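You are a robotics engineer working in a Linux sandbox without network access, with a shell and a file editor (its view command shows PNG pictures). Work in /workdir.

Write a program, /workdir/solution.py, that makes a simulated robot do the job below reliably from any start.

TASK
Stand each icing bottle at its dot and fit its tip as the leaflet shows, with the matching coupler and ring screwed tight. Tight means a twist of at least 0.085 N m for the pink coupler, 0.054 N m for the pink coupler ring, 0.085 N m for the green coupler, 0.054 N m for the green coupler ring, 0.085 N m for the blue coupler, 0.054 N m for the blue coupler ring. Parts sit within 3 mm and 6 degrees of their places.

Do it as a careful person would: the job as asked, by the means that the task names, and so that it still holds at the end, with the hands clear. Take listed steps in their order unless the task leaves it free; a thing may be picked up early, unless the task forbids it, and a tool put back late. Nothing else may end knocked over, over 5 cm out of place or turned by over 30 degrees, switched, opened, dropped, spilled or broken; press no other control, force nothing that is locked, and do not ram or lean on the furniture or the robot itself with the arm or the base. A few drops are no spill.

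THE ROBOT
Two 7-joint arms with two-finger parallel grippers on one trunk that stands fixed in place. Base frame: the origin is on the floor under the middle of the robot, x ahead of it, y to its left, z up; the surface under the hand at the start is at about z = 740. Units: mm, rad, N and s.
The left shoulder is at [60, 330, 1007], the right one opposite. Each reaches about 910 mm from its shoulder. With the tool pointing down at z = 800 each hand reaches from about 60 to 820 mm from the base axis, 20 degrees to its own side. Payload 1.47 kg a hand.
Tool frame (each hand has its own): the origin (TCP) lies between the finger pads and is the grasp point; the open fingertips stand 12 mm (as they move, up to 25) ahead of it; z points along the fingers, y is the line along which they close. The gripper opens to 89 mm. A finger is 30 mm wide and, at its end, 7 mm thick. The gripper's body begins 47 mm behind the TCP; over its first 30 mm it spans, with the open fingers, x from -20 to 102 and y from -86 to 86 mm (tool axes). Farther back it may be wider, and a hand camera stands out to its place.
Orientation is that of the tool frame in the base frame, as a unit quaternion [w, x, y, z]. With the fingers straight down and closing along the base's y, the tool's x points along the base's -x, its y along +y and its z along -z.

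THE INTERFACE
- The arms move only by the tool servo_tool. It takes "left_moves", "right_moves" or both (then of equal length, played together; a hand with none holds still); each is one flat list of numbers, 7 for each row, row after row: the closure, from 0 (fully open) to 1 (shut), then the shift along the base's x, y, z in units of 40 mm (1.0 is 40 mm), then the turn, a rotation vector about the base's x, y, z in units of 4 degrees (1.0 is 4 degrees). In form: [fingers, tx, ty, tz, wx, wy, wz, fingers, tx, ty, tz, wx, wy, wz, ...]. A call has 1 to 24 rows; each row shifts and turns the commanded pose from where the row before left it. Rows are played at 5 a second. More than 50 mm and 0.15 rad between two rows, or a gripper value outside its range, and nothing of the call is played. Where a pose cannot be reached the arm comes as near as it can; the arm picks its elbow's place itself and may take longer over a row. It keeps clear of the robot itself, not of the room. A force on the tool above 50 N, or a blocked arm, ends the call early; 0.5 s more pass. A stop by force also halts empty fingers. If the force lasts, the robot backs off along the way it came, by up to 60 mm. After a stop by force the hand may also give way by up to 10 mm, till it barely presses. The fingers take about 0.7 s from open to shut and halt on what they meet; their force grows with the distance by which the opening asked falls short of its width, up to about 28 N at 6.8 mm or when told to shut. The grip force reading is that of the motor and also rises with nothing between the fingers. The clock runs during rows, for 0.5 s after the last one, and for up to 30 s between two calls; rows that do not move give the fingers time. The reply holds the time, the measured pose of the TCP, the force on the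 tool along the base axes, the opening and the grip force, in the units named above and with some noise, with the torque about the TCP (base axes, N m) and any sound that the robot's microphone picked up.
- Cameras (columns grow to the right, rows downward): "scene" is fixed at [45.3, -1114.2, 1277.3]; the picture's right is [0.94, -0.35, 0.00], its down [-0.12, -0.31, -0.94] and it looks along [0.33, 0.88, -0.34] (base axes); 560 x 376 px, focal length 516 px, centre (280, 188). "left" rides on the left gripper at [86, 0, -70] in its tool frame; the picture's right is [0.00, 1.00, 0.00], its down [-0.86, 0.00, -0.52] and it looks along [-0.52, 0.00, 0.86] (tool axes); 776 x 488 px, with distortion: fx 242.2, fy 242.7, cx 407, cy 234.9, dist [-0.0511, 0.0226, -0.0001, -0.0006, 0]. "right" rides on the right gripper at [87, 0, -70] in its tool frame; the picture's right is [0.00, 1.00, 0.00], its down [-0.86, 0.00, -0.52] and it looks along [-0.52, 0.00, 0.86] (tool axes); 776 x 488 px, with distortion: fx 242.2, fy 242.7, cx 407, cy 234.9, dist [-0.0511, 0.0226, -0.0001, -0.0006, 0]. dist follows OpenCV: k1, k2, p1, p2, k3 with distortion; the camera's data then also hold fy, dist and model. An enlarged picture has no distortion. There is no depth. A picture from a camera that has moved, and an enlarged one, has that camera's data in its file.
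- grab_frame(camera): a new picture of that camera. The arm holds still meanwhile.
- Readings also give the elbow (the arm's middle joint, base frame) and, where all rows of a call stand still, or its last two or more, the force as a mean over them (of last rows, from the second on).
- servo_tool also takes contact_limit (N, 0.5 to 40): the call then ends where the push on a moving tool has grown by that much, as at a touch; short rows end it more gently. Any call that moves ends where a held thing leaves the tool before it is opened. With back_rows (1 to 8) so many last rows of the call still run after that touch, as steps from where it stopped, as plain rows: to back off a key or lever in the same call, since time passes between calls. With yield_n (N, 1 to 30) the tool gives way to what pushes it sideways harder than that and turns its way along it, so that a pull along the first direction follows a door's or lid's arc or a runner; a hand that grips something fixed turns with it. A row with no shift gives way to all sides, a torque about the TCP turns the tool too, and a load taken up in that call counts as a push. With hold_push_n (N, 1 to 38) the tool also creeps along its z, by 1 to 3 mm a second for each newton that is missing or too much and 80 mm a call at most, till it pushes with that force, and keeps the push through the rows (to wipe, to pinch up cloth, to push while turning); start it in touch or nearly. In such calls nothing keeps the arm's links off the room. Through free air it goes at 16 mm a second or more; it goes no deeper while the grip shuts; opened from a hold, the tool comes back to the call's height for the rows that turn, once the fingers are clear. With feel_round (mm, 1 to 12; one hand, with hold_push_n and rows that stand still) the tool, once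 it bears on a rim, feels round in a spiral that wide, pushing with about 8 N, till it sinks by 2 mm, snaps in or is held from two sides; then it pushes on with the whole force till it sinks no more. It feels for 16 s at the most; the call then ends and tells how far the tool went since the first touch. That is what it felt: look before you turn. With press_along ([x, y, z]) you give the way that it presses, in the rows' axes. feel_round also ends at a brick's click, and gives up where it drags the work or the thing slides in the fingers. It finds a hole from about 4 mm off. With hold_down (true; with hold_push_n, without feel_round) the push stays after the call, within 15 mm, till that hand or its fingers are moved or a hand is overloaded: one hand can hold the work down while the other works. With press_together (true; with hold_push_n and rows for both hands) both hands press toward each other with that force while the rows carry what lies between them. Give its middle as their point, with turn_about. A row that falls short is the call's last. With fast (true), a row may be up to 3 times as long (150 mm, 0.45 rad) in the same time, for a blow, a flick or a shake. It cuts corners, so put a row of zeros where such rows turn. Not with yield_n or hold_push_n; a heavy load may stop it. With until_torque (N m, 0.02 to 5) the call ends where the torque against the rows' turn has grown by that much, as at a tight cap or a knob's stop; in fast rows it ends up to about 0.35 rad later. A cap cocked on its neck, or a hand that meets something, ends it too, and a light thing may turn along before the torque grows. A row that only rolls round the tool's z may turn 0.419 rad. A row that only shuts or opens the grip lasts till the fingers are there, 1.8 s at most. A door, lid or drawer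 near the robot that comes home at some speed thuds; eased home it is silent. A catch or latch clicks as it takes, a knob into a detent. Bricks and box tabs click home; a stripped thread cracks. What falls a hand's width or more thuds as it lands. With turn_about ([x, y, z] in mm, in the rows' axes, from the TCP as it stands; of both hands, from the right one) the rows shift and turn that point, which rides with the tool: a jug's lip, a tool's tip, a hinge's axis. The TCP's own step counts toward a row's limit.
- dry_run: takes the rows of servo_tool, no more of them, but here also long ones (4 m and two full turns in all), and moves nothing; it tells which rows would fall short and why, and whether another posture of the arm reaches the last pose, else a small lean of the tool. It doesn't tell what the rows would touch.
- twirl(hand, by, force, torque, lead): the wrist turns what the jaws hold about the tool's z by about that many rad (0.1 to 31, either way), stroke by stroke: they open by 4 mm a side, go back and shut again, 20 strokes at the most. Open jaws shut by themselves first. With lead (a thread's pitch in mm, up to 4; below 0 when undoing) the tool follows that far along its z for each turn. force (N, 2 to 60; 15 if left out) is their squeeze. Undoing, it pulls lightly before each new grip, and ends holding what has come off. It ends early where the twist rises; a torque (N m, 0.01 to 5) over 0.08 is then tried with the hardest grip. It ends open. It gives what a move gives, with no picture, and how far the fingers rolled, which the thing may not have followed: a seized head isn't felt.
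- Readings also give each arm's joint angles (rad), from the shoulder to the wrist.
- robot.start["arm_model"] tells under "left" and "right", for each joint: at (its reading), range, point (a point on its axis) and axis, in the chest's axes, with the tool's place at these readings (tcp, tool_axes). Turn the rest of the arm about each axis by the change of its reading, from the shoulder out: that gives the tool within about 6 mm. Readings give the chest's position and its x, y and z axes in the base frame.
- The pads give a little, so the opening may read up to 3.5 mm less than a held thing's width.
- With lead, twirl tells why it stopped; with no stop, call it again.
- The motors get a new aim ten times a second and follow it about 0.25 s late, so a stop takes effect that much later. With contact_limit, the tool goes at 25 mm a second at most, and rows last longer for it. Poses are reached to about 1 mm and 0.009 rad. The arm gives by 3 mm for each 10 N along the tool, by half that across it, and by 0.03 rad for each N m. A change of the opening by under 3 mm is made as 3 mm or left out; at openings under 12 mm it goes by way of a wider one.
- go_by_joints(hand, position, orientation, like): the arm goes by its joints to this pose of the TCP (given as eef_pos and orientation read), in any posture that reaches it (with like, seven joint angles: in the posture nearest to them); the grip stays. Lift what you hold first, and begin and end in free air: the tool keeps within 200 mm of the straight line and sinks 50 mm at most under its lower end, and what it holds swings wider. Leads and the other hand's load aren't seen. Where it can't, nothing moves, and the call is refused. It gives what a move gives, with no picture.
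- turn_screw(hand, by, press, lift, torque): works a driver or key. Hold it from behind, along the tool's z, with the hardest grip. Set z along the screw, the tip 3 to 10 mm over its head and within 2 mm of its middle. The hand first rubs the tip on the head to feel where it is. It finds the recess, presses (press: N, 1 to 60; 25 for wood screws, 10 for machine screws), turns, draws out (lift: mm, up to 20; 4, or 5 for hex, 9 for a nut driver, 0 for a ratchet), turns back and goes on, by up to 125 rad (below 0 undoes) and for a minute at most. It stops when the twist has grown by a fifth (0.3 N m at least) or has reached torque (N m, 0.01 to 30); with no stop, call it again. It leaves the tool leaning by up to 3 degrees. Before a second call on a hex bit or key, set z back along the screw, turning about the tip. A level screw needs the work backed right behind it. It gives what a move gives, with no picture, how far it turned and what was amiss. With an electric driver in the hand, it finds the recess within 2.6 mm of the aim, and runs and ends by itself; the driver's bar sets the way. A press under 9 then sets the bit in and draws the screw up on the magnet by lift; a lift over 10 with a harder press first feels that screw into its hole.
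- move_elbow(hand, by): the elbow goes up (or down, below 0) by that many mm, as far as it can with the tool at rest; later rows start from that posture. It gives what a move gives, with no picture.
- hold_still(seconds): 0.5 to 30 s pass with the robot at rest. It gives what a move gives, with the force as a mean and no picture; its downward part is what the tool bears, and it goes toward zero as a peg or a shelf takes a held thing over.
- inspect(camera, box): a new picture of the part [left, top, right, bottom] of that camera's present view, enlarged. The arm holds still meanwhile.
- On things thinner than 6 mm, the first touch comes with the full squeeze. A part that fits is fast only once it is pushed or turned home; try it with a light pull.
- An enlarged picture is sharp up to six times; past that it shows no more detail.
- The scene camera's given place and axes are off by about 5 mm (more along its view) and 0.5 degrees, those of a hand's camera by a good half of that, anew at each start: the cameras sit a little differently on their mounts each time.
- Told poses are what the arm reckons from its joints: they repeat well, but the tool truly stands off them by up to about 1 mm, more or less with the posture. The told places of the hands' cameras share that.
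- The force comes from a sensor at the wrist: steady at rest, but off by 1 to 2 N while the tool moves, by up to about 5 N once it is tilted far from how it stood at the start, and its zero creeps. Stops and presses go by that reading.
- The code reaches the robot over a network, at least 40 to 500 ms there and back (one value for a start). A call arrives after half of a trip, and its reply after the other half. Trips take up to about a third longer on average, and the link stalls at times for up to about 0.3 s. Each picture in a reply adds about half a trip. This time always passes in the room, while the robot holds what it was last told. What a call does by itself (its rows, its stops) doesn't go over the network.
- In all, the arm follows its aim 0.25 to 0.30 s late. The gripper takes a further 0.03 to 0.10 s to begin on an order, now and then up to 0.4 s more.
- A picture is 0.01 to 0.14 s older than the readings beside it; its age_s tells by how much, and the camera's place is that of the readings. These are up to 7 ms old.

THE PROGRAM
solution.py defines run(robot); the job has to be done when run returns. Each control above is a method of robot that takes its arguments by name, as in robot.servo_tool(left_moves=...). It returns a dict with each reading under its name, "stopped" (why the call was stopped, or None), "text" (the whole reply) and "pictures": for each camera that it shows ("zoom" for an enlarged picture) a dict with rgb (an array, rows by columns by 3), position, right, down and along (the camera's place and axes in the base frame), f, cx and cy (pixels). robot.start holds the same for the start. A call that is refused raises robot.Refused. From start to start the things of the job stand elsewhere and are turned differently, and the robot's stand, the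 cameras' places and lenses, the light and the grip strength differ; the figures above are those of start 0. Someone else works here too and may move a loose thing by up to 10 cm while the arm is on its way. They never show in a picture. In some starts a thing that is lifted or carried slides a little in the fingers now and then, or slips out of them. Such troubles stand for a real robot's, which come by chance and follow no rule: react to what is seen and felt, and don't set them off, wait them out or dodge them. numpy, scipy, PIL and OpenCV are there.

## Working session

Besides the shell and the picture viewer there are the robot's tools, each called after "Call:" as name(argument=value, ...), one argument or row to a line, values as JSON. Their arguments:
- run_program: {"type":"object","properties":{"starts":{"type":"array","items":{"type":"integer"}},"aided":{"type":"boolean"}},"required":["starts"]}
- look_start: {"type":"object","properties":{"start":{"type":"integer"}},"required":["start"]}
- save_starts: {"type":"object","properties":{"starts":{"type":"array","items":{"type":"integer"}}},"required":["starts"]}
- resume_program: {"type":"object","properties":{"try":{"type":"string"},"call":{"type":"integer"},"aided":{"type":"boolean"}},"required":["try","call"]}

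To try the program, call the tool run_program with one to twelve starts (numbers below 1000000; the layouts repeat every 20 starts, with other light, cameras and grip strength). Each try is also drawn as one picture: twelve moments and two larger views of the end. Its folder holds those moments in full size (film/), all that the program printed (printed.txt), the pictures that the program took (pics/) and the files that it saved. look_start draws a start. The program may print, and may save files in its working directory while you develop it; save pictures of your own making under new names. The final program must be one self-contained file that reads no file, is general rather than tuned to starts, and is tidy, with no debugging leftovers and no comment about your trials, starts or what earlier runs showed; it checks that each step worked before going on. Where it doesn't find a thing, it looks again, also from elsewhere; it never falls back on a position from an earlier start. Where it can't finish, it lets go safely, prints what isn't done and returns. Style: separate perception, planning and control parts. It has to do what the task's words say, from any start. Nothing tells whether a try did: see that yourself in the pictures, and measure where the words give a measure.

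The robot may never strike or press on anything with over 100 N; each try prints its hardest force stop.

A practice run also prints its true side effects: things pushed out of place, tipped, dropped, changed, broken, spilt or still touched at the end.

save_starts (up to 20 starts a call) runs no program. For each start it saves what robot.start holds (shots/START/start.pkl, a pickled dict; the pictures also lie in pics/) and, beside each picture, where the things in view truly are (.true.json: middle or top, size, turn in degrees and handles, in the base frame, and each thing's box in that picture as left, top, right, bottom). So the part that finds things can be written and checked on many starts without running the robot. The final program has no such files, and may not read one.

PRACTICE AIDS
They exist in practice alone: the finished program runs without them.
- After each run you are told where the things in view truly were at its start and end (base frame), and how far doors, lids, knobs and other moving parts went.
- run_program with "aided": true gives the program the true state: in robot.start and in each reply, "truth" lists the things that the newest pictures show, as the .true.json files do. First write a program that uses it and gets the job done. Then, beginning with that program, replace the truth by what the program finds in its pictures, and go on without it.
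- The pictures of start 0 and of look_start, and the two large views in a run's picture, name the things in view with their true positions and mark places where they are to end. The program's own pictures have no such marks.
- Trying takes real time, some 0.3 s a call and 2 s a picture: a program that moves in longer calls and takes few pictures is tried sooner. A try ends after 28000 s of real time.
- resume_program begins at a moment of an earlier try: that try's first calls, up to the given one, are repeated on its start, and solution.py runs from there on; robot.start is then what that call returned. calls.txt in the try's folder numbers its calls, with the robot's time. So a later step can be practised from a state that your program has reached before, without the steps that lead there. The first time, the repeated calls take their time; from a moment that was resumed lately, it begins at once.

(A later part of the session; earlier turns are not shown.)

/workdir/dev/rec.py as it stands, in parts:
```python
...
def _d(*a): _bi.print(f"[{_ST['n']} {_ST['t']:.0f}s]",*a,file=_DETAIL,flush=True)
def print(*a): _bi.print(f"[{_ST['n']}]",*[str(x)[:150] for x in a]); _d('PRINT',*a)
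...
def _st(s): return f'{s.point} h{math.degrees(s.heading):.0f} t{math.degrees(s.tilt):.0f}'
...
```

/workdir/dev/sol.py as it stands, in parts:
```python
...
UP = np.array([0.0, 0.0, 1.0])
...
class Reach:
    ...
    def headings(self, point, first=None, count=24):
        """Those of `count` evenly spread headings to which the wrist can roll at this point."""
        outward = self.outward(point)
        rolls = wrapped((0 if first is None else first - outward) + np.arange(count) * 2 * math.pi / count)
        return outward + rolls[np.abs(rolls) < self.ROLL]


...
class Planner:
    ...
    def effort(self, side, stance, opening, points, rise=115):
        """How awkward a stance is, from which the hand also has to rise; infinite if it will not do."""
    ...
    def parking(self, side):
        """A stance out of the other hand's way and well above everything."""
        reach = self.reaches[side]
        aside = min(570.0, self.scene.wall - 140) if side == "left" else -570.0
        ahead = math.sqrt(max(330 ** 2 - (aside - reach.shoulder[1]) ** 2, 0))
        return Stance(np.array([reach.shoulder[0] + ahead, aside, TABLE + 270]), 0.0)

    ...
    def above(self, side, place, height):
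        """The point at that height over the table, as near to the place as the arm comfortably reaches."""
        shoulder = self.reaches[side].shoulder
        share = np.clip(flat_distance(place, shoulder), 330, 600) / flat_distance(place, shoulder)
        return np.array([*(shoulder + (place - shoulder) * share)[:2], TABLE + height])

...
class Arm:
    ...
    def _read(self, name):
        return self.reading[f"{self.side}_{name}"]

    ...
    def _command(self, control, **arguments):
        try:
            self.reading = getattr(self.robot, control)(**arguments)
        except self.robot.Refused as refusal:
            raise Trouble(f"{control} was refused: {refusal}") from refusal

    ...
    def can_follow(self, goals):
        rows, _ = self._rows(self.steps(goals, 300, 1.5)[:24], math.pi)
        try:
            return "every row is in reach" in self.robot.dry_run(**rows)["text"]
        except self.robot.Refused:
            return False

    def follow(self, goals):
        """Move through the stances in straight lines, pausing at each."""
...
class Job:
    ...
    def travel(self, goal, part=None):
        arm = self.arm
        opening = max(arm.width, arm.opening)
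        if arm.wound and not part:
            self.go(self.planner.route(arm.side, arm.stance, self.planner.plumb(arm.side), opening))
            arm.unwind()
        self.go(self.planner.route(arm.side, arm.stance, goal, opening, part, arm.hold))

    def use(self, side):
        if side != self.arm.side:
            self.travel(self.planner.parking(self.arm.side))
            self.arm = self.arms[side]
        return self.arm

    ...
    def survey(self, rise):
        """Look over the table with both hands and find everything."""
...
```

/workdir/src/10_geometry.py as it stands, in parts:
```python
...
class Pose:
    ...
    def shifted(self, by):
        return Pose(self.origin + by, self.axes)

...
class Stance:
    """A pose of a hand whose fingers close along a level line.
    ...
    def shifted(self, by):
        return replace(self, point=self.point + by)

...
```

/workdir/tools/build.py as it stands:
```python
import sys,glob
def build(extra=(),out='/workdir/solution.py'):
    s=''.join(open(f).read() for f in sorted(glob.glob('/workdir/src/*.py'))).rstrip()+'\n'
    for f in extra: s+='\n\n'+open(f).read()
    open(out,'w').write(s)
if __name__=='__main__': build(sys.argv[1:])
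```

```bash
cd /workdir && cat > dev/t62.py <<'E'
import sys,glob,pickle,collections,numpy as np
"""margins of the checks on parts that truly were where the match put them"""
H={'bottle':94,'coupler':35,'tip':34,'ring':13}
TIP={"pink": "gold", "green": "copper", "blue": "steel"}
G=collections.defaultdict(list)
for d in sorted(sum((glob.glob(g) for g in sys.argv[1:]),[])):
    try: L=pickle.load(open(d+'/log.pkl','rb'))
    except Exception: continue
    best={}
    for e in L['episodes']:
        t=e['truth']
        if not t: continue
        if e['f']=='match_near' and e['args'] not in ((8,),(4,)): continue
        o,a=e['result']; mid=o+a[:,2]*H[e['part'][0]]/2
        if np.linalg.norm(mid-t['centre'])>3 or t['tilt']>8: continue
        name=e['part'][0] if e['part'][0]!='tip' else TIP[e['part'][1]]
        G[(e['f']+str(e['args']),name)].append((*e['score'],d[5:],e['pic']))
for k in sorted(G):
    v=G[k]; E=np.array([x[:3] for x in v])
    print(k,len(v),'e',np.round(np.percentile(E[:,0],[0,1,50]),2),'p',np.round(np.percentile(E[:,1],[0,1,50]),2),'s',np.round(np.percentile(E[:,2],[0,1,50]),2),min(v)[3:])
E
python dev/t62.py 'runs/02[5-9]_*' 'runs/03[0-46]_*'
```

```text
('match_gripped()', 'bottle') 245 e [0.32 0.4  0.57] p [0.41 0.59 0.78] s [0.32 0.83 0.91] ('032_start552', 14)
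('match_gripped()', 'copper') 65 e [0.46 0.46 0.53] p [0.42 0.43 0.56] s [0.88 0.88 0.91] ('034_start563', 139)
('match_gripped()', 'coupler') 213 e [0.42 0.45 0.62] p [0.7  0.72 0.9 ] s [0.55 0.84 0.88] ('036_start602', 167)
('match_gripped()', 'gold') 61 e [0.41 0.41 0.52] p [0.5  0.5  0.61] s [0.88 0.88 0.9 ] ('032_start562', 276)
('match_gripped()', 'ring') 193 e [0.52 0.57 0.66] p [0.4  0.42 0.9 ] s [0.98 0.99 1.  ] ('032_start552', 59)
('match_gripped()', 'steel') 67 e [0.43 0.44 0.53] p [0.17 0.36 0.85] s [0.42 0.43 0.47] ('031_start550', 56)
('match_held()', 'bottle') 203 e [0.41 0.46 0.64] p [0.65 0.65 0.84] s [0.82 0.84 0.91] ('026_start521', 196)
('match_held()', 'copper') 56 e [0.43 0.46 0.59] p [0.31 0.32 0.5 ] s [0.88 0.89 0.9 ] ('034_start576', 142)
('match_held()', 'coupler') 175 e [0.48 0.5  0.6 ] p [0.64 0.67 0.91] s [0.84 0.84 0.88] ('033_start564', 82)
('match_held()', 'gold') 56 e [0.42 0.44 0.58] p [0.61 0.61 0.68] s [0.88 0.88 0.9 ] ('034_start563', 135)
('match_held()', 'ring') 171 e [0.41 0.5  0.65] p [0.48 0.6  0.87] s [0.99 0.99 1.  ] ('026_start521', 85)
('match_held()', 'steel') 58 e [0.4  0.42 0.53] p [0.   0.   0.39] s [0.42 0.43 0.48] ('033_start565', 119)
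('match_near(4,)', 'bottle') 175 e [0.48 0.53 0.64] p [0.81 0.82 0.97] s [0.41 0.53 0.68] ('032_start552', 35)
('match_near(4,)', 'copper') 57 e [0.55 0.55 0.63] p [0.42 0.43 0.66] s [0.88 0.89 0.91] ('030_start536', 75)
('match_near(4,)', 'coupler') 175 e [0.46 0.51 0.65] p [0.78 0.81 0.98] s [0.42 0.52 0.87] ('030_start535', 67)
('match_near(4,)', 'gold') 56 e [0.53 0.54 0.61] p [0.1  0.12 0.82] s [0.9  0.9  0.91] ('034_start574', 169)
('match_near(4,)', 'steel') 57 e [0.53 0.54 0.59] p [0.   0.   0.03] s [0.41 0.43 0.63] ('026_start531', 104)
('match_near(8,)', 'bottle') 308 e [0.36 0.41 0.71] p [0.53 0.58 0.8 ] s [0.62 0.83 0.89] ('033_start576', 28)
('match_near(8,)', 'copper') 74 e [0.26 0.45 0.6 ] p [0.73 0.78 0.86] s [0.86 0.86 0.91] ('032_start559', 48)
('match_near(8,)', 'coupler') 260 e [0.54 0.58 0.64] p [0.72 0.78 0.96] s [0.72 0.84 0.87] ('033_start579', 55)
('match_near(8,)', 'gold') 68 e [0.58 0.58 0.62] p [0.84 0.84 0.91] s [0.9  0.9  0.91] ('026_start530', 43)
('match_near(8,)', 'ring') 219 e [0.24 0.56 0.76] p [0.75 0.8  0.97] s [1. 1. 1.] ('034_start563', 201)
('match_near(8,)', 'steel') 79 e [0.52 0.54 0.6 ] p [0.14 0.14 1.  ] s [0.62 0.62 0.64] ('032_start560', 55)
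('match_seated()', 'bottle') 399 e [0.37 0.58 0.74] p [0.75 0.85 0.98] s [0.72 0.72 0.78] ('032_start562', 256)
('match_seated()', 'copper') 100 e [0.48 0.49 0.63] p [0.28 0.29 0.59] s [0.77 0.87 0.91] ('033_start562', 168)
('match_seated()', 'coupler') 365 e [0.36 0.54 0.62] p [0.61 0.75 0.99] s [0.64 0.66 0.87] ('030_start535', 115)
('match_seated()', 'gold') 121 e [0.44 0.46 0.6 ] p [0.53 0.54 0.85] s [0.81 0.88 0.92] ('026_start531', 65)
('match_seated()', 'ring') 390 e [0.46 0.5  0.61] p [0.49 0.66 0.97] s [0.8  0.81 0.84] ('032_start557', 73)
('match_seated()', 'steel') 92 e [0.38 0.43 0.59] p [0.01 0.02 0.14] s [0.57 0.62 0.65] ('026_start531', 85)
```

```bash
cd /workdir && cat dev/t51.py; echo ----; cat dev/t42.py; ls -la /tmp/rows.pkl; grep -h -B3 "STOP.*force\|STOP.*blocked" runs/03[34]_*/detail.txt | grep -v match_ | cut -c1-190
```

```text
import sys; sys.path.insert(0,'/workdir/tools')
from dv import *
rows=[]
for f in sorted(glob.glob('runs/02[3-6]*/log.pkl')+glob.glob('runs/03[1-9]*/log.pkl')):
    L=pickle.load(open(f,'rb')); S=L['start']; last=S; n=0
    K={s:Linkage(S['arm_model'][s],S['chest position']) for s in ('left','right')}
    for name,k,e in L['log']:
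        if isinstance(e,str): continue
        n+=1
        for side in K:
            if name=='servo_tool' and side+'_moves' in k:
                R=np.array(k[side+'_moves']).reshape(-1,7)
                if np.abs(R[:,1:]).sum()<2 or (e['stopped'] and 'blocked' not in e['stopped']): continue
                q=np.array(last[side+'_joint angles']); P=tool_pose(last,side); q0=q; ys=[]; qs=[]
                for r in R:
                    if not np.abs(r[1:]).sum(): continue
                    P=Pose(P.origin+r[1:4]*40,rotation(np.radians(r[4:]*4))@P.axes); q=K[side]._moved(q,P); ys.append(K[side]._posture(q)[2]); qs.append(q)
                rows.append(dict(f=f[5:17],n=n,side=side,q0=q0,q=q,qr=np.array(e[side+'_joint angles']),y0=abs(last[side+'_elbow'][1]),ys=ys,yr=abs(e[side+'_elbow'][1]),el=e[side+'_elbow'],P=P.origin,lean=math.degrees(math.pi-P.lean),stop=e['stopped'],qs=np.array(qs),dt=e['time']-last['time'],nr=len(R)))
        if 'left_eef_pos' in e and name!='dry_run': last=e
pickle.dump(rows,open('/tmp/rows.pkl','wb')); print(len(rows))
for r in rows:
    if abs(r['yr']-r['ys'][-1])>22: print(r['f'],r['n'],r['side'][0],np.round(r['P']),round(r['lean']),'y0',round(r['y0']),'pred',round(min(r['ys'])),round(r['ys'][-1]),'real',round(r['yr']),np.round(r['q'],1),np.round(r['qr'],1),'B' if r['stop'] else '')
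----
import sys; sys.path.insert(0,'/workdir/tools')
from dv import *
d=sys.argv[1]; L=pickle.load(open(d+'/log.pkl','rb')); S=L['start']; side=sys.argv[4]; a,b=int(sys.argv[2]),int(sys.argv[3])
print(np.array(S['arm_model'][side]['range']))
K=Linkage(S['arm_model'][side],S['chest position']); last=S; n=0
for name,k,e in L['log']:
    if isinstance(e,str): continue
    n+=1
    if a<=n<=b and name=='servo_tool' and side+'_moves' in k:
        q=np.array(last[side+'_joint angles']); P=tool_pose(last,side); ys=[]
        for r in np.array(k[side+'_moves']).reshape(-1,7):
            P=Pose(P.origin+r[1:4]*40,rotation(np.radians(r[4:]*4))@P.axes); q=K._moved(q,P); ys.append(round(K._posture(q)[2]))
        print(n,P.origin,'pred',q,ys,'\n    real',np.array(e[side+'_joint angles']),e[side+'_elbow'][1],(e['stopped'] or '')[:40])
    if a<=n<=b and name=='go_by_joints': print(n,'gbj',np.array(k['like']),np.array(e[side+'_joint angles']),e[side+'_elbow'][1])
    if 'left_eef_pos' in e and name!='dry_run': last=e
-rw-r--r-- 1 agent agent 8488534 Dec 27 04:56 /tmp/rows.pkl
[443 899s] tuck right [  83. -345. 1303.] [ 0.9 -0.1 -0.6  2.1 -0.1  1.2  0.5] [ 0.9 -0.1 -0.6  2.1 -0.1  1.2  0.5]
[447 908s] STOP servo_tool stopped in row 5 (left hand): the arm was blocked (forearm on something outside); the commanded pose is now the measured one
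[448 910s] tuck left [  92.9  329.  1303.2] [-2.7  0.1  2.9  2.3 -0.   0.9 -0.6] [-3.   0.1  3.2  2.3 -0.   0.9 -0.6]
[449 911s] tuck left [  92.9  329.  1303.2] [-2.7  0.1  2.9  2.3 -0.   0.9 -0.6] [-2.9  0.1  3.1  2.3 -0.   0.9 -0.6]
[450 913s] STOP servo_tool stopped in row 5 (left hand): the arm was blocked (forearm on something outside); the commanded pose is now the measured one
[451 914s] STOP go_by_joints stopped (left hand): the arm was blocked (forearm on something outside); the commanded pose is now the measured one
[451 914s] tuck left [  39.  373. 1301.] [-2.5  0.3  2.7  2.4 -0.2  1.1 -0.2] [-3.2  0.3  3.3  2.4  0.   1.1 -0.3]
[452 917s] STOP go_by_joints stopped (left hand): the arm was blocked (forearm on something outside); the commanded pose is now the measured one
[452 917s] tuck left [  38.9  365.2 1302.2] [-2.6  0.3  2.7  2.4 -0.1  1.1 -0.2] [-3.1  0.3  3.2  2.4  0.   1.1 -0.3]
[453 920s] STOP servo_tool stopped in row 4 (left hand): the arm was blocked (forearm on something outside); the commanded pose is now the measured one
[454 923s] STOP go_by_joints stopped (left hand): the arm was blocked (forearm on something outside); the commanded pose is now the measured one
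[454 923s] tuck left [  42.1  369.1 1300.9] [-2.6  0.3  2.7  2.3 -0.2  1.1 -0.4] [-3.   0.3  3.1  2.3 -0.   1.1 -0.5]
[455 925s] STOP go_by_joints stopped (left hand): the arm was blocked (forearm on something outside); the commanded pose is now the measured one
--
[428 800s] search copper tip [388.4  -0.  757. ] lean 180 truth [[389.0, 0.0, 757.0], 179] cpu 2.3
[430 808s] choose copper tip left [372.5  -4.2 772.5] h15 t60 o36 true=True -> [399.2   2.9 771.3] h15 t-30 home=False c25.4 cpu 0.6
[431 810s] STOP servo_tool stopped in row 2 (left hand): the arm was blocked (forearm on something outside); the commanded pose is now the measured one
--
[310 578s] search green coupler [349.4 249.5 754.2] lean 122 truth [[350.0, 250.0, 754.0], 123] cpu 1.8
[311 578s] choose green coupler left [350.4 241.8 768.3] h98 t60 o54 true=True -> [347.5 263.7 771.9] h98 t-30 home=False c35.7 cpu 0.0
[312 584s] STOP servo_tool stopped in row 5 (left hand): the arm was blocked; the commanded pose is now the measured one
```

```bash
cd /workdir && cat > /tmp/a.py <<'E'
import pickle,numpy as np
R=pickle.load(open('/tmp/rows.pkl','rb'))
np.set_printoptions(suppress=True,precision=1,linewidth=200)
for side in ('left','right'):
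    r=[x for x in R if x['side']==side]
    m=np.array([min(x['ys']) for x in r]); dev=np.array([abs(x['yr']-x['ys'][-1]) for x in r])
    print(side,len(r))
    for lo,hi in ((-999,90),(90,110),(110,130),(130,150),(150,170),(170,190),(190,220),(220,260),(260,999)):
        k=(m>=lo)&(m<hi); print('  ',lo,hi,k.sum(),'reposture',(dev[k]>22).sum())
for x in R:
    if x['side']=='left' and (abs(x['yr']-x['ys'][-1])>22): print(x['f'],x['n'],np.round(x['P']),round(x['lean']),'y0',round(x['y0']),'pred',round(min(x['ys'])),round(x['ys'][-1]),'real',round(x['yr']),x['q'],x['qr'],'B' if x['stop'] else '')
E
python /tmp/a.py
```

```text
left 2422
   -999 90 85 reposture 1
   90 110 35 reposture 1
   110 130 64 reposture 0
   130 150 65 reposture 4
   150 170 66 reposture 3
   170 190 58 reposture 2
   190 220 127 reposture 5
   220 260 350 reposture 1
   260 999 1572 reposture 8
right 3215
   -999 90 90 reposture 5
   90 110 35 reposture 0
   110 130 55 reposture 3
   130 150 57 reposture 0
   150 170 79 reposture 2
   170 190 130 reposture 2
   190 220 277 reposture 3
   220 260 526 reposture 5
   260 999 1966 reposture 8
025_start447 195 [328. -48. 963.] 0 y0 337 pred 288 288 real 310 [-0.6  0.   1.6  2.1 -0.   1.1 -0. ] [-0.7  0.1  1.7  2.1 -0.1  1.1  0.1] 
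025_start447 376 [348. -42. 879.] 43 y0 221 pred 212 261 real 319 [ 3.4 -0.6 -2.6  1.7  0.3  1.5 -2.4] [ 3.  -0.8 -2.1  1.7 -0.1  1.4 -2.1] 
025_start447 404 [604.  77. 866.] 0 y0 424 pred 310 310 real 342 [ 3.1 -0.6 -2.5  1.6 -0.4  1.1  1.8] [ 2.9 -0.7 -2.2  1.6 -0.6  1.1  1.9] 
025_start447 409 [450. 250. 900.] 0 y0 325 pred 336 450 real 481 [ 1.5 -0.5 -1.2  2.4 -0.5  1.  -0.1] [ 1.6 -0.6 -1.3  2.4 -0.7  1.1  0.1] B
025_start449 92 [305.  53. 866.] 45 y0 179 pred 166 166 real 188 [-0.4 -1.3  1.6  2.4  0.6  1.1  1.4] [-0.4 -0.9  1.6  2.4  0.2  0.9  1.7] 
026_start521 463 [ 385.  390. 1010.] 0 y0 156 pred 185 269 real 230 [ 2.6  0.5 -2.9  2.4  0.1  1.3 -0.3] [ 2.4  0.6 -2.7  2.4  0.3  1.3 -0.4] 
026_start521 516 [ 290. -224.  840.] 0 y0 340 pred 177 177 real 298 [ 3.7 -0.7 -2.4  1.6 -0.6  1.   1.7] [ 3.1 -1.1 -1.6  1.6 -1.1  1.5  1.3] 
026_start531 72 [475. 141. 839.] 0 y0 354 pred 311 367 real 214 [-0.7  0.3  1.1  2.3 -0.4  0.8  0.3] [-1.6 -0.3  2.   2.3  0.4  0.8 -0.3] 
026_start531 92 [476. 142. 960.] 0 y0 178 pred 193 267 real 356 [-1.  -0.2  1.3  2.1  0.2  1.1 -0.2] [-1.3  0.2  1.8  2.1 -0.2  1.1  0.1] 
031_start544 116 [540.  -1. 889.] 0 y0 362 pred 142 142 real 310 [-1.8 -0.7  2.2  1.6  0.6  1.1  0.4] [-0.1  0.6  0.9  1.6 -0.6  1.1  1.1] 
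032_start556 157 [ 349.  490. 1010.] 0 y0 119 pred 137 240 real 215 [ 2.3  0.5 -2.8  2.4  0.2  1.3 -0.7] [ 2.1  0.6 -2.7  2.4  0.2  1.3 -0.7] 
032_start556 224 [634.  16. 888.] 0 y0 374 pred 143 143 real 306 [ 1.   0.9 -0.8  1.2  0.6  1.3  0.2] [ 3.1 -1.  -2.1  1.2 -0.8  1.4  0.9] 
032_start562 31 [818. 123. 893.] 30 y0 217 pred 195 268 real 242 [-2.9 -0.9  3.   1.   0.5  0.8 -0.9] [-2.7 -1.   2.7  1.   0.8  0.9 -1. ] 
033_start562 31 [819. 124. 893.] 30 y0 219 pred 196 270 real 243 [-2.9 -1.   3.1  1.   0.5  0.8 -0.9] [-2.7 -1.   2.7  0.9  0.8  0.9 -1. ] 
033_start563 839 [ 462. -159.  816.] 30 y0 116 pred 43 43 real 179 [-1.1 -1.6  1.5  1.7  1.4  1.2  0.6] [ 0.6  0.7  0.5  1.7 -1.1  0.9  1.8] 
033_start574 447 [ 390.  342. 1009.] 0 y0 235 pred 166 167 real 364 [-1.  -0.7  0.7  2.4  0.5  1.4 -0.5] [-1.8  0.2  2.   2.3 -0.2  0.9 -0.4] B
033_start576 275 [ 351.  490. 1012.] 0 y0 436 pred 414 414 real 440 [-2.8  0.7  2.5  2.4 -0.4  1.4 -0.1] [-2.7  0.7  2.4  2.3 -0.5  1.4 -0. ] 
034_start562 31 [815. 128. 890.] 30 y0 218 pred 196 271 real 242 [-2.9 -0.9  3.1  1.   0.5  0.8 -0.9] [-2.7 -1.   2.7  1.   0.8  0.9 -1. ] 
034_start574 431 [372.  -5. 835.] 60 y0 251 pred 145 145 real 363 [-0.5 -1.4  1.8  2.4  0.7  0.5  1.1] [ 0.2 -0.5 -0.2  2.4 -0.1  1.3  0.1] B
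034_start576 195 [408. 131. 931.] 36 y0 259 pred 260 320 real 283 [ 3.3  0.5 -2.6  2.8 -0.5  0.4  1.2] [ 3.1  0.6 -2.4  2.8 -0.1  0.3  0.9] 
034_start576 196 [388. 251. 957.] 24 y0 283 pred 306 344 real 268 [ 3.3  0.8 -3.   2.8 -0.   0.7  0.4] [ 2.9  0.9 -2.6  2.8  0.4  0.7  0.1] 
034_start576 197 [368. 370. 984.] 12 y0 268 pred 263 263 real 191 [ 2.8  0.8 -3.   2.7  0.2  1.  -0.3] [ 2.4  0.8 -2.7  2.7  0.5  1.1 -0.5] 
034_start580 501 [307. 426. 968.] 0 y0 465 pred 423 423 real 466 [-2.8  0.9  2.6  2.6 -0.4  1.3 -0.5] [-2.6  1.   2.5  2.6 -0.6  1.4 -0.3] 
034_start587 312 [354. 241. 856.] 51 y0 310 pred 109 109 real 476 [-0.7 -1.3  1.6  2.6  0.6  1.   1.4] [ 1.3 -0.6 -1.1  2.7 -0.6  0.8 -0.5] B
034_start587 335 [347. 264. 811.] 30 y0 133 pred 162 319 real 278 [ 3.   0.3 -3.   2.9  0.9  0.7  0.9] [ 2.5  0.3 -2.5  2.8  1.1  0.8  0.8] 
```

```bash
cd /workdir && cat > /tmp/a.py <<'E'
import pickle,numpy as np
R=pickle.load(open('/tmp/rows.pkl','rb'))
np.set_printoptions(suppress=True,precision=1,linewidth=200)
for side in ('left','right'):
    r=[x for x in R if x['side']==side]
    m=np.array([np.abs(x['qs'][:,1]).max() for x in r]); dev=np.array([abs(x['yr']-x['ys'][-1]) for x in r])
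    print(side,len(r))
    for lo,hi in ((0,.6),(.6,.8),(.8,.9),(.9,1),(1,1.1),(1.1,1.2),(1.2,1.3),(1.3,1.4),(1.4,3)):
        k=(m>=lo)&(m<hi); print('  ',lo,hi,k.sum(),'reposture',(dev[k]>22).sum())
for x in R:
    if x['side']=='left' and np.abs(x['qs'][:,1]).max()>1.15 and x['nr']>6: print(x['f'],x['n'],np.round(x['P']),round(x['lean']),'y0',round(x['y0']),'pred',round(min(x['ys'])),round(x['ys'][-1]),'real',round(x['yr']),np.round(x['el']),x['q'],'B' if x['stop'] else '', 'RE' if abs(x['yr']-x['ys'][-1])>22 else '')
E
python /tmp/a.py | cut -c1-170 | head -70
```

```text
left 2422
   0 0.6 1687 reposture 5
   0.6 0.8 421 reposture 10
   0.8 0.9 158 reposture 2
   0.9 1 54 reposture 4
   1 1.1 33 reposture 0
   1.1 1.2 22 reposture 0
   1.2 1.3 22 reposture 1
   1.3 1.4 12 reposture 1
   1.4 3 13 reposture 2
right 3215
   0 0.6 2116 reposture 5
   0.6 0.8 686 reposture 8
   0.8 0.9 138 reposture 3
   0.9 1 101 reposture 1
   1 1.1 63 reposture 2
   1.1 1.2 41 reposture 2
   1.2 1.3 15 reposture 0
   1.3 1.4 18 reposture 0
   1.4 3 37 reposture 7
023_start440 217 [ 594. -223.  840.] 57 y0 191 pred 36 38 real 35 [ 73.  35. 969.] [-1.4 -1.8  1.6  1.3  1.2  0.6  0.7]  
023_start440 230 [562.  57. 906.] 40 y0 50 pred 35 150 real 149 [ 230.  149. 1171.] [-2.1 -0.9  2.   1.5  1.3  1.8  0.8]  
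023_start440 241 [573. -84. 834.] 0 y0 153 pred 68 68 real 69 [ 177.   69. 1088.] [-1.8 -1.2  1.8  1.2  1.2  1.5  1.1]  
023_start451 343 [ 503. -190.  833.] 60 y0 265 pred 35 35 real 35 [  22.   35. 1020.] [-1.3 -1.5  1.9  1.4  0.3  0.9  1.5]  
023_start451 354 [530. -11. 902.] 45 y0 34 pred 34 173 real 172 [ 198.  172. 1218.] [-2.1 -0.7  2.2  1.7  1.3  1.5  0.9]  
025_start449 92 [305.  53. 866.] 45 y0 179 pred 166 166 real 188 [-127.  188. 1190.] [-0.4 -1.3  1.6  2.4  0.6  1.1  1.4]  RE
025_start449 430 [328. -57. 791.] 49 y0 96 pred 46 46 real 47 [ -23.   47. 1050.] [-1.1 -1.5  1.7  1.5  0.7  1.7  1.9]  
025_start449 434 [332. -33. 960.] 0 y0 50 pred 62 271 real 288 [  69.  288. 1302.] [-0.4 -0.2  1.3  2.1  0.2  1.1 -0.1]  
026_start531 54 [473. 133. 866.] 60 y0 129 pred 42 42 real 42 [   9.   42. 1063.] [-1.2 -1.4  1.7  1.9  0.3  1.2  1.7]  
026_start531 65 [482. 162. 824.] 37 y0 35 pred 37 198 real 196 [ 180.  196. 1244.] [-2.  -0.5  2.1  2.2  1.2  1.3  0.6]  
032_start556 26 [460. 300. 940.] 0 y0 87 pred 62 62 real 64 [ 112.   64. 1130.] [ 1.6  1.2 -2.   2.2  1.1  1.6  0.6]  
032_start556 28 [430. 221. 899.] 0 y0 64 pred 39 39 real 38 [  56.   38. 1064.] [ 1.8  1.4 -1.9  2.3  1.2  1.7  1.4]  
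032_start556 31 [676. 338. 891.] 0 y0 38 pred 42 164 real 165 [ 291.  165. 1097.] [ 0.8  1.3 -1.6  1.4  1.3  1.6  0.7]  
032_start556 40 [471.  58. 867.] 0 y0 154 pred 41 41 real 39 [  48.   39. 1070.] [ 1.8  1.4 -1.7  2.   1.3  1.6  1.1]  
032_start556 50 [718. 420. 892.] 0 y0 41 pred 41 246 real 245 [ 334.  245. 1087.] [ 0.5  1.3 -1.5  1.1  1.3  1.7  0.6]  
032_start556 61 [553.  36. 867.] 0 y0 230 pred 57 57 real 56 [ 128.   56. 1102.] [ 1.5  1.2 -1.5  1.7  1.2  1.5 -0.4]  
032_start556 71 [591. 230. 893.] 0 y0 58 pred 60 88 real 87 [ 190.   87. 1120.] [ 1.3  1.2 -1.6  1.8  1.2  1.5 -0.5]  
032_start556 80 [634.  16. 867.] 0 y0 79 pred 80 90 real 89 [ 215.   89. 1087.] [ 1.2  1.3 -1.4  1.2  1.2  1.6 -0.2]  
032_start556 92 [509. 262. 834.] 0 y0 93 pred 69 69 real 66 [ 135.   66. 1122.] [ 1.5  1.1 -1.6  2.2  1.2  1.3 -0.8]  
032_start556 101 [470.  58. 889.] 0 y0 61 pred 58 58 real 57 [  44.   57. 1125.] [ 1.8  1.2 -1.7  2.   1.2  1.5 -0.5]  
032_start562 44 [ 639. -207.  867.] 30 y0 219 pred 71 71 real 70 [ 194.   70. 1064.] [-1.9 -1.3  2.1  0.9  0.7  0.9  0.5]  
032_start562 57 [781. 216. 893.] 30 y0 70 pred 69 138 real 138 [ 256.  138. 1123.] [-2.2 -1.1  2.   1.4  0.8  0.8  0.3]  
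032_start562 97 [429. 220. 899.] 0 y0 72 pred 43 43 real 44 [  46.   44. 1089.] [-1.4 -1.4  1.2  2.3  1.2  1.7  1.5]  
032_start562 99 [ 389.  341. 1009.] 0 y0 44 pred 47 129 real 130 [  23.  130. 1224.] [-1.2 -0.9  0.8  2.4  0.6  1.5 -0.6]  
033_start562 44 [ 639. -208.  868.] 30 y0 219 pred 72 72 real 70 [ 194.   70. 1064.] [-1.9 -1.3  2.1  0.9  0.7  0.9  0.5]  
033_start562 55 [780. 216. 893.] 30 y0 72 pred 71 138 real 138 [ 255.  138. 1124.] [-2.2 -1.1  2.   1.4  0.9  0.8  0.3]  
033_start562 67 [ 648. -121.  941.] 30 y0 131 pred 132 168 real 167 [ 268.  167. 1145.] [-2.4 -0.9  2.6  0.9  0.9  1.3 -1.4]  
033_start562 365 [429. -32. 808.] 49 y0 119 pred 86 86 real 86 [ -83.   86. 1101.] [-0.9 -1.2  1.9  2.2  0.6  0.4  1.1]  
033_start562 637 [ 568. -237.  821.] 45 y0 121 pred 33 35 real 35 [ 79.  35. 976.] [-1.5 -1.7  1.6  1.2  1.3  0.8  0.6]  
033_start562 648 [ 634. -207.  945.] 45 y0 38 pred 33 41 real 41 [ 117.   41. 1047.] [-1.6 -1.4  1.6  1.2  1.3  0.8  0.2]  
033_start562 659 [ 390.  340. 1010.] 0 y0 39 pred 39 120 real 118 [  28.  118. 1213.] [-1.2 -0.9  0.9  2.3  0.6  1.5 -0.7]  
033_start563 639 [430. 220. 899.] 0 y0 83 pred 50 50 real 50 [  41.   50. 1107.] [-1.3 -1.3  1.2  2.3  1.1  1.6  1.5]  
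033_start563 641 [475.  45. 937.] 0 y0 50 pred 52 118 real 119 [  57.  119. 1217.] [-1.3 -0.8  1.6  1.9  0.8  1.3 -1. ]  
033_start563 688 [432. 223. 899.] 0 y0 80 pred 48 48 real 48 [  48.   48. 1101.] [-1.3 -1.3  1.2  2.3  1.2  1.6  1.5]  
033_start563 690 [477.  47. 938.] 0 y0 48 pred 49 110 real 110 [  57.  110. 1207.] [-1.3 -0.8  1.6  1.9  0.8  1.3 -1. ]  
033_start563 839 [ 462. -159.  816.] 30 y0 116 pred 43 43 real 179 [ 222.  179. 1206.] [-1.1 -1.6  1.5  1.7  1.4  1.2  0.6]  RE
033_start574 126 [461. 299. 942.] 0 y0 96 pred 68 68 real 69 [ 108.   69. 1141.] [-1.6 -1.2  1.2  2.2  1.   1.6  0.6]  
033_start574 130 [435. 219. 899.] 0 y0 123 pred 48 48 real 47 [  48.   47. 1099.] [-1.3 -1.3  1.2  2.3  1.2  1.6  1.4]  
033_start574 133 [ 391.  339. 1010.] 0 y0 46 pred 49 134 real 133 [  21.  133. 1227.] [-1.2 -0.9  0.8  2.3  0.6  1.5 -0.6]  
033_start574 183 [460. 300. 942.] 0 y0 98 pred 69 69 real 69 [ 106.   69. 1142.] [-1.6 -1.2  1.2  2.2  1.   1.6  0.6]  
033_start574 187 [434. 220. 899.] 0 y0 123 pred 48 48 real 48 [  47.   48. 1101.] [-1.4 -1.3  1.2  2.3  1.2  1.6  1.4]  
033_start574 190 [ 391.  342. 1010.] 0 y0 47 pred 50 136 real 137 [  17.  137. 1229.] [-1.2 -0.8  0.8  2.3  0.6  1.5 -0.6]  
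033_start574 238 [430. 220. 899.] 0 y0 164 pred 59 59 real 59 [  35.   59. 1127.] [-1.3 -1.2  1.3  2.3  1.1  1.5  1.5]  
033_start574 241 [ 389.  341. 1008.] 0 y0 59 pred 63 159 real 160 [   2.  160. 1244.] [-1.1 -0.8  0.8  2.4  0.5  1.4 -0.5]  
033_start574 285 [430. 220. 899.] 0 y0 159 pred 57 57 real 57 [  37.   57. 1123.] [-1.3 -1.2  1.3  2.3  1.1  1.5  1.5]  
033_start574 288 [ 390.  341. 1008.] 0 y0 57 pred 60 155 real 156 [   6.  156. 1242.] [-1.1 -0.8  0.8  2.4  0.5  1.4 -0.5]  
033_start574 337 [431. 219. 900.] 0 y0 127 pred 48 48 real 47 [  44.   47. 1099.] [-1.3 -1.3  1.2  2.3  1.2  1.6  1.5]  
033_start574 340 [ 390.  340. 1010.] 0 y0 47 pred 50 136 real 137 [  16.  137. 1229.] [-1.2 -0.8  0.8  2.3  0.6  1.5 -0.6]  
033_start574 390 [430. 220. 899.] 0 y0 167 pred 60 60 real 60 [  34.   60. 1129.] [-1.3 -1.2  1.3  2.4  1.1  1.5  1.5]  
033_start574 393 [ 389.  342. 1008.] 0 y0 60 pred 64 160 real 159 [   5.  159. 1244.] [-1.  -0.8  0.8  2.4  0.5  1.4 -0.5]  
```

```bash
cd /workdir && cat > /tmp/a.py <<'E'
import pickle,numpy as np,collections,glob,re
for d,calls in (('runs/034_start574',(430,431)),('runs/034_start587',(311,312))):
    L=pickle.load(open(d+'/log.pkl','rb')); n=0
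    for name,k,e in L['log']:
        if isinstance(e,str): continue
        n+=1
        if n in calls: print(n,name,e['text'][:900],'\n')
C=collections.Counter()
for f in glob.glob('runs/03[1-6]*/log.pkl'):
    for name,k,e in pickle.load(open(f,'rb'))['log']:
        if name=='dry_run' and not isinstance(e,str): C[re.sub(r'-?[\d.]+','#',e['text'])[:200]]+=1
for t,c in C.most_common(8): print(c,t)
E
python /tmp/a.py
```

```text
430 dry_run every row is in reach 

431 servo_tool time: 810.2
left_eef_pos: [389.8, 338.1, 1008.4]
left_orientation: [-0.002, 1.0, -0.003, 0.001]
left_wrist_force: [-0.3, -0.9, -0.3]
left_torque: [0.13, -0.02, 0.0]
left_width: 36.0
left_finger_force: 0.0
left_joint angles: [0.227, -0.518, -0.208, 2.395, -0.11, 1.257, 0.077]
left_elbow: [-34.9, 363.1, 1287.0]
right_eef_pos: [285.8, -570.1, 1011.0]
right_orientation: [-0.002, 1.0, 0.002, 0.001]
right_wrist_force: [0.3, -0.4, -0.3]
right_torque: [0.04, 0.07, -0.01]
right_width: 88.7
right_finger_force: 0.0
right_joint angles: [-0.984, -0.511, 0.138, 2.386, 0.073, 1.264, -0.89]
right_elbow: [12.0, -243.9, 1288.0]
left joints allow a turn about the tool's z of: [4.363, -4.363]
the left forearm leant on something, up to 20 N
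chest position: [0.1, 0.0, 1007.0]
chest axes: [[1.0, 0.0, 0.0], [0.0, 1.0, 0.0001], [0.0, -0.0001, 1.0]]
stops so far: 1
stopped in row 2 (left hand): the arm was blocke 

311 dry_run every row is in reach 

312 servo_tool time: 583.9
left_eef_pos: [377.3, 240.0, 851.1]
left_orientation: [0.012, 0.8, -0.6, 0.018]
left_wrist_force: [-0.1, -0.4, -0.7]
left_torque: [0.07, -0.03, 0.0]
left_width: 54.3
left_finger_force: 0.1
left_joint angles: [1.285, -0.576, -1.068, 2.686, -0.644, 0.838, -0.541]
left_elbow: [64.8, 475.9, 1266.9]
right_eef_pos: [286.9, -569.2, 1011.2]
right_orientation: [0.002, 1.0, 0.002, -0.002]
right_wrist_force: [0.4, 0.0, 0.0]
right_torque: [0.02, 0.05, -0.02]
right_width: 88.9
right_finger_force: 0.0
right_joint angles: [-0.862, -0.506, 0.044, 2.386, 0.017, 1.262, -0.833]
right_elbow: [-1.3, -255.0, 1289.1]
left joints allow a turn about the tool's z of: [2.967, -4.014]
the left forearm leant on something, up to 58 N
chest position: [0.1, 0.3, 1006.8]
chest axes: [[1.0, 0.0, 0.0], [0.0, 1.0, -0.0002], [0.0, 0.0002, 1.0]]
hardest press of base, trunk or arm so far: 43 N
stops so far: 1
sto 

1472 every row is in reach
10 right hand would fall short: row #, # (row #: joint # at its end (# is at the shoulder); short by # mm and # rad; another posture of the arm reaches the last pose)
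```

```bash
cd /workdir && cat > dev/steep.py <<'E'
# ---- development: steep stances near the body with the left hand ----
def _steep(s):
    s.survey(0); rng=np.random.default_rng(5); P=s.planner; arm=s.use('left'); n=0; bad=0
    points=s.scene.fixtures
    while n<28:
        spot=np.array([rng.uniform(290,470),rng.uniform(-60,min(380,s.scene.wall-120)),775.])
        hs=arm.reach.headings(spot); st=Stance(spot,rng.choice(hs),math.radians(rng.choice([45,60,60])))
        end=Stance(spot,st.heading,st.tilt-math.pi/2); first=rng.integers(3); h0=rng.choice(hs)
        if not all(P.effort('left',x,40,points)<math.inf for x in (st,end)): continue
        try:
            arm.opening=40
            s.travel([P.parking('left'),Stance(P.above('left',spot,190),h0),Stance(P.above('left',spot,190),st.heading)][first])
            if not arm.can_follow([st.shifted(UP*100),st,end.shifted(UP*100)]): continue
            n+=1; c=_ST['n']
            s.travel(st.shifted(UP*130)); q=arm.angles; el=np.array(arm._read('elbow')); s.travel(end.shifted(UP*130))
            _d('STEEP',n,_st(st),q,el,'calls',_ST['n']-c)
        except Trouble as t:
            bad+=1; print('steep',n,_st(st),t)
            try: arm.follow([arm.stance.shifted(UP*20)]); arm._command('move_elbow',hand='left',by=150)
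            except Trouble: pass
    print('troubles',bad,'of',n)
Job.run=_steep
E
python tools/build.py dev/rec.py dev/steep.py
```

```text
(no output)
```

Call:
run_program(
  starts=[574,587],
  aided=true,
)

```text
start 574: the program ran to its end; ended at 525 s after 227 calls; force stops 0; side effects: none; picture: runs/037_start574/film.png
truly, at the start (base frame, mm): icing bottle stand middle [501.0, -118.0, 758.0], turned 18.0 degrees; pink icing bottle middle [689.0, 100.0, 787.0], turned 44.0 degrees; gold star tip middle [606.0, -505.0, 757.0], turned 146.0 degrees; green icing bottle middle [564.0, 150.0, 787.0], turned -18.0 degrees; copper leaf tip middle [608.0, -302.0, 757.0], turned -23.0 degrees; blue icing bottle middle [580.0, 72.0, 787.0], turned 150.0 degrees; steel round tip middle [603.0, -362.0, 757.0], turned -32.0 degrees; pink coupler middle [466.0, 66.0, 757.0], turned -154.0 degrees; pink coupler ring middle [535.0, -398.0, 746.0], turned 63.0 degrees; green coupler middle [389.0, 74.0, 757.0], turned -20.0 degrees; green coupler ring middle [376.0, -494.0, 746.0], turned -87.0 degrees; blue coupler middle [426.0, 215.0, 757.0], turned -94.0 degrees; blue coupler ring middle [492.0, -271.0, 746.0], turned -65.0 degrees; icing bottle leaflet middle [758.0, -216.0, 873.0], turned -90.0 degrees
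truly, at the end (base frame, mm): icing bottle stand middle [501.0, -118.0, 758.0], turned 18.0 degrees; pink icing bottle middle [689.0, 100.0, 787.0], turned 44.0 degrees; gold star tip middle [606.0, -505.0, 757.0], turned 146.0 degrees; green icing bottle middle [564.0, 150.0, 787.0], turned -18.0 degrees; copper leaf tip middle [608.0, -302.0, 757.0], turned -23.0 degrees; blue icing bottle middle [580.0, 72.0, 787.0], turned 150.0 degrees; steel round tip middle [603.0, -362.0, 757.0], turned -32.0 degrees; pink coupler middle [466.0, 66.0, 757.0], turned -154.0 degrees; pink coupler ring middle [535.0, -398.0, 746.0], turned 63.0 degrees; green coupler middle [389.0, 74.0, 757.0], turned -20.0 degrees; green coupler ring middle [376.0, -494.0, 746.0], turned -87.0 degrees; blue coupler middle [426.0, 215.0, 757.0], turned -94.0 degrees; blue coupler ring middle [492.0, -271.0, 746.0], turned -65.0 degrees; letter a type middle [382.0, -835.0, 749.0], turned -5.0 degrees; letter o type middle [452.0, -825.0, 749.0], turned -70.0 degrees
[51] steep 2 [360.6 147.1 775. ] h-136 t60 stopped in row 5 (left hand): the arm was blocked (forearm on something outside); the commanded pose is now the measured one
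[71] steep 5 [390.1  40.9 775. ] h34 t60 stopped in row 4 (left hand): the arm was blocked (forearm on something outside); the commanded pose is now the measured one
[195] steep 24 [382.8 -31.3 775. ] h27 t60 stopped in row 1 (left hand): the arm was blocked (forearm on something outside); the commanded pose is now the measured one
[225] troubles 3 of 28
[225] Not done: pink bottle, green bottle, blue bottle, pink coupler, green coupler, blue coupler, gold tip, copper tip, steel tip, pink ring, green ring, b
calls 225 time 525

start 587: the program ran to its end; ended at 480 s after 185 calls; force stops 0; side effects: none; picture: runs/037_start587/film.png
truly, at the start (base frame, mm): icing bottle stand middle [492.0, -28.0, 758.0], turned -125.0 degrees; pink icing bottle middle [563.0, 287.0, 787.0], turned 175.0 degrees; gold star tip middle [631.0, -317.0, 757.0], turned -168.0 degrees; green icing bottle middle [627.0, 359.0, 787.0], turned -55.0 degrees; copper leaf tip middle [530.0, -211.0, 757.0], turned -105.0 degrees; blue icing bottle middle [500.0, 187.0, 787.0], turned -120.0 degrees; steel round tip middle [630.0, -212.0, 757.0], turned 66.0 degrees; pink coupler middle [414.0, 169.0, 757.0], turned -180.0 degrees; pink coupler ring middle [484.0, -271.0, 746.0], turned -30.0 degrees; green coupler middle [416.0, 235.0, 757.0], turned 69.0 degrees; green coupler ring middle [537.0, -355.0, 746.0], turned -164.0 degrees; blue coupler middle [452.0, 325.0, 757.0], turned 175.0 degrees; blue coupler ring middle [423.0, -279.0, 746.0], turned 54.0 degrees; icing bottle leaflet middle [774.0, -30.0, 873.0], turned -91.0 degrees
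truly, at the end (base frame, mm): icing bottle stand middle [492.0, -28.0, 758.0], turned -125.0 degrees; pink icing bottle middle [563.0, 287.0, 787.0], turned 175.0 degrees; green icing bottle middle [627.0, 359.0, 787.0], turned -55.0 degrees; copper leaf tip middle [530.0, -211.0, 757.0], turned -105.0 degrees; blue icing bottle middle [500.0, 187.0, 787.0], turned -120.0 degrees; steel round tip middle [630.0, -212.0, 757.0], turned 66.0 degrees; pink coupler middle [414.0, 169.0, 757.0], turned -180.0 degrees; pink coupler ring middle [484.0, -271.0, 746.0], turned -30.0 degrees; green coupler middle [416.0, 235.0, 757.0], turned 69.0 degrees; green coupler ring middle [537.0, -355.0, 746.0], turned -164.0 degrees; blue coupler middle [452.0, 325.0, 757.0], turned 175.0 degrees; blue coupler ring middle [423.0, -279.0, 746.0], turned 54.0 degrees; letter a type middle [432.0, -735.0, 749.0], turned -5.0 degrees; letter o type middle [502.0, -725.0, 749.0], turned -70.0 degrees
[185] troubles 0 of 28
[185] Not done: pink bottle, green bottle, blue bottle, pink coupler, green coupler, blue coupler, gold tip, copper tip, steel tip, pink ring, green ring, b
calls 185 time 480
```

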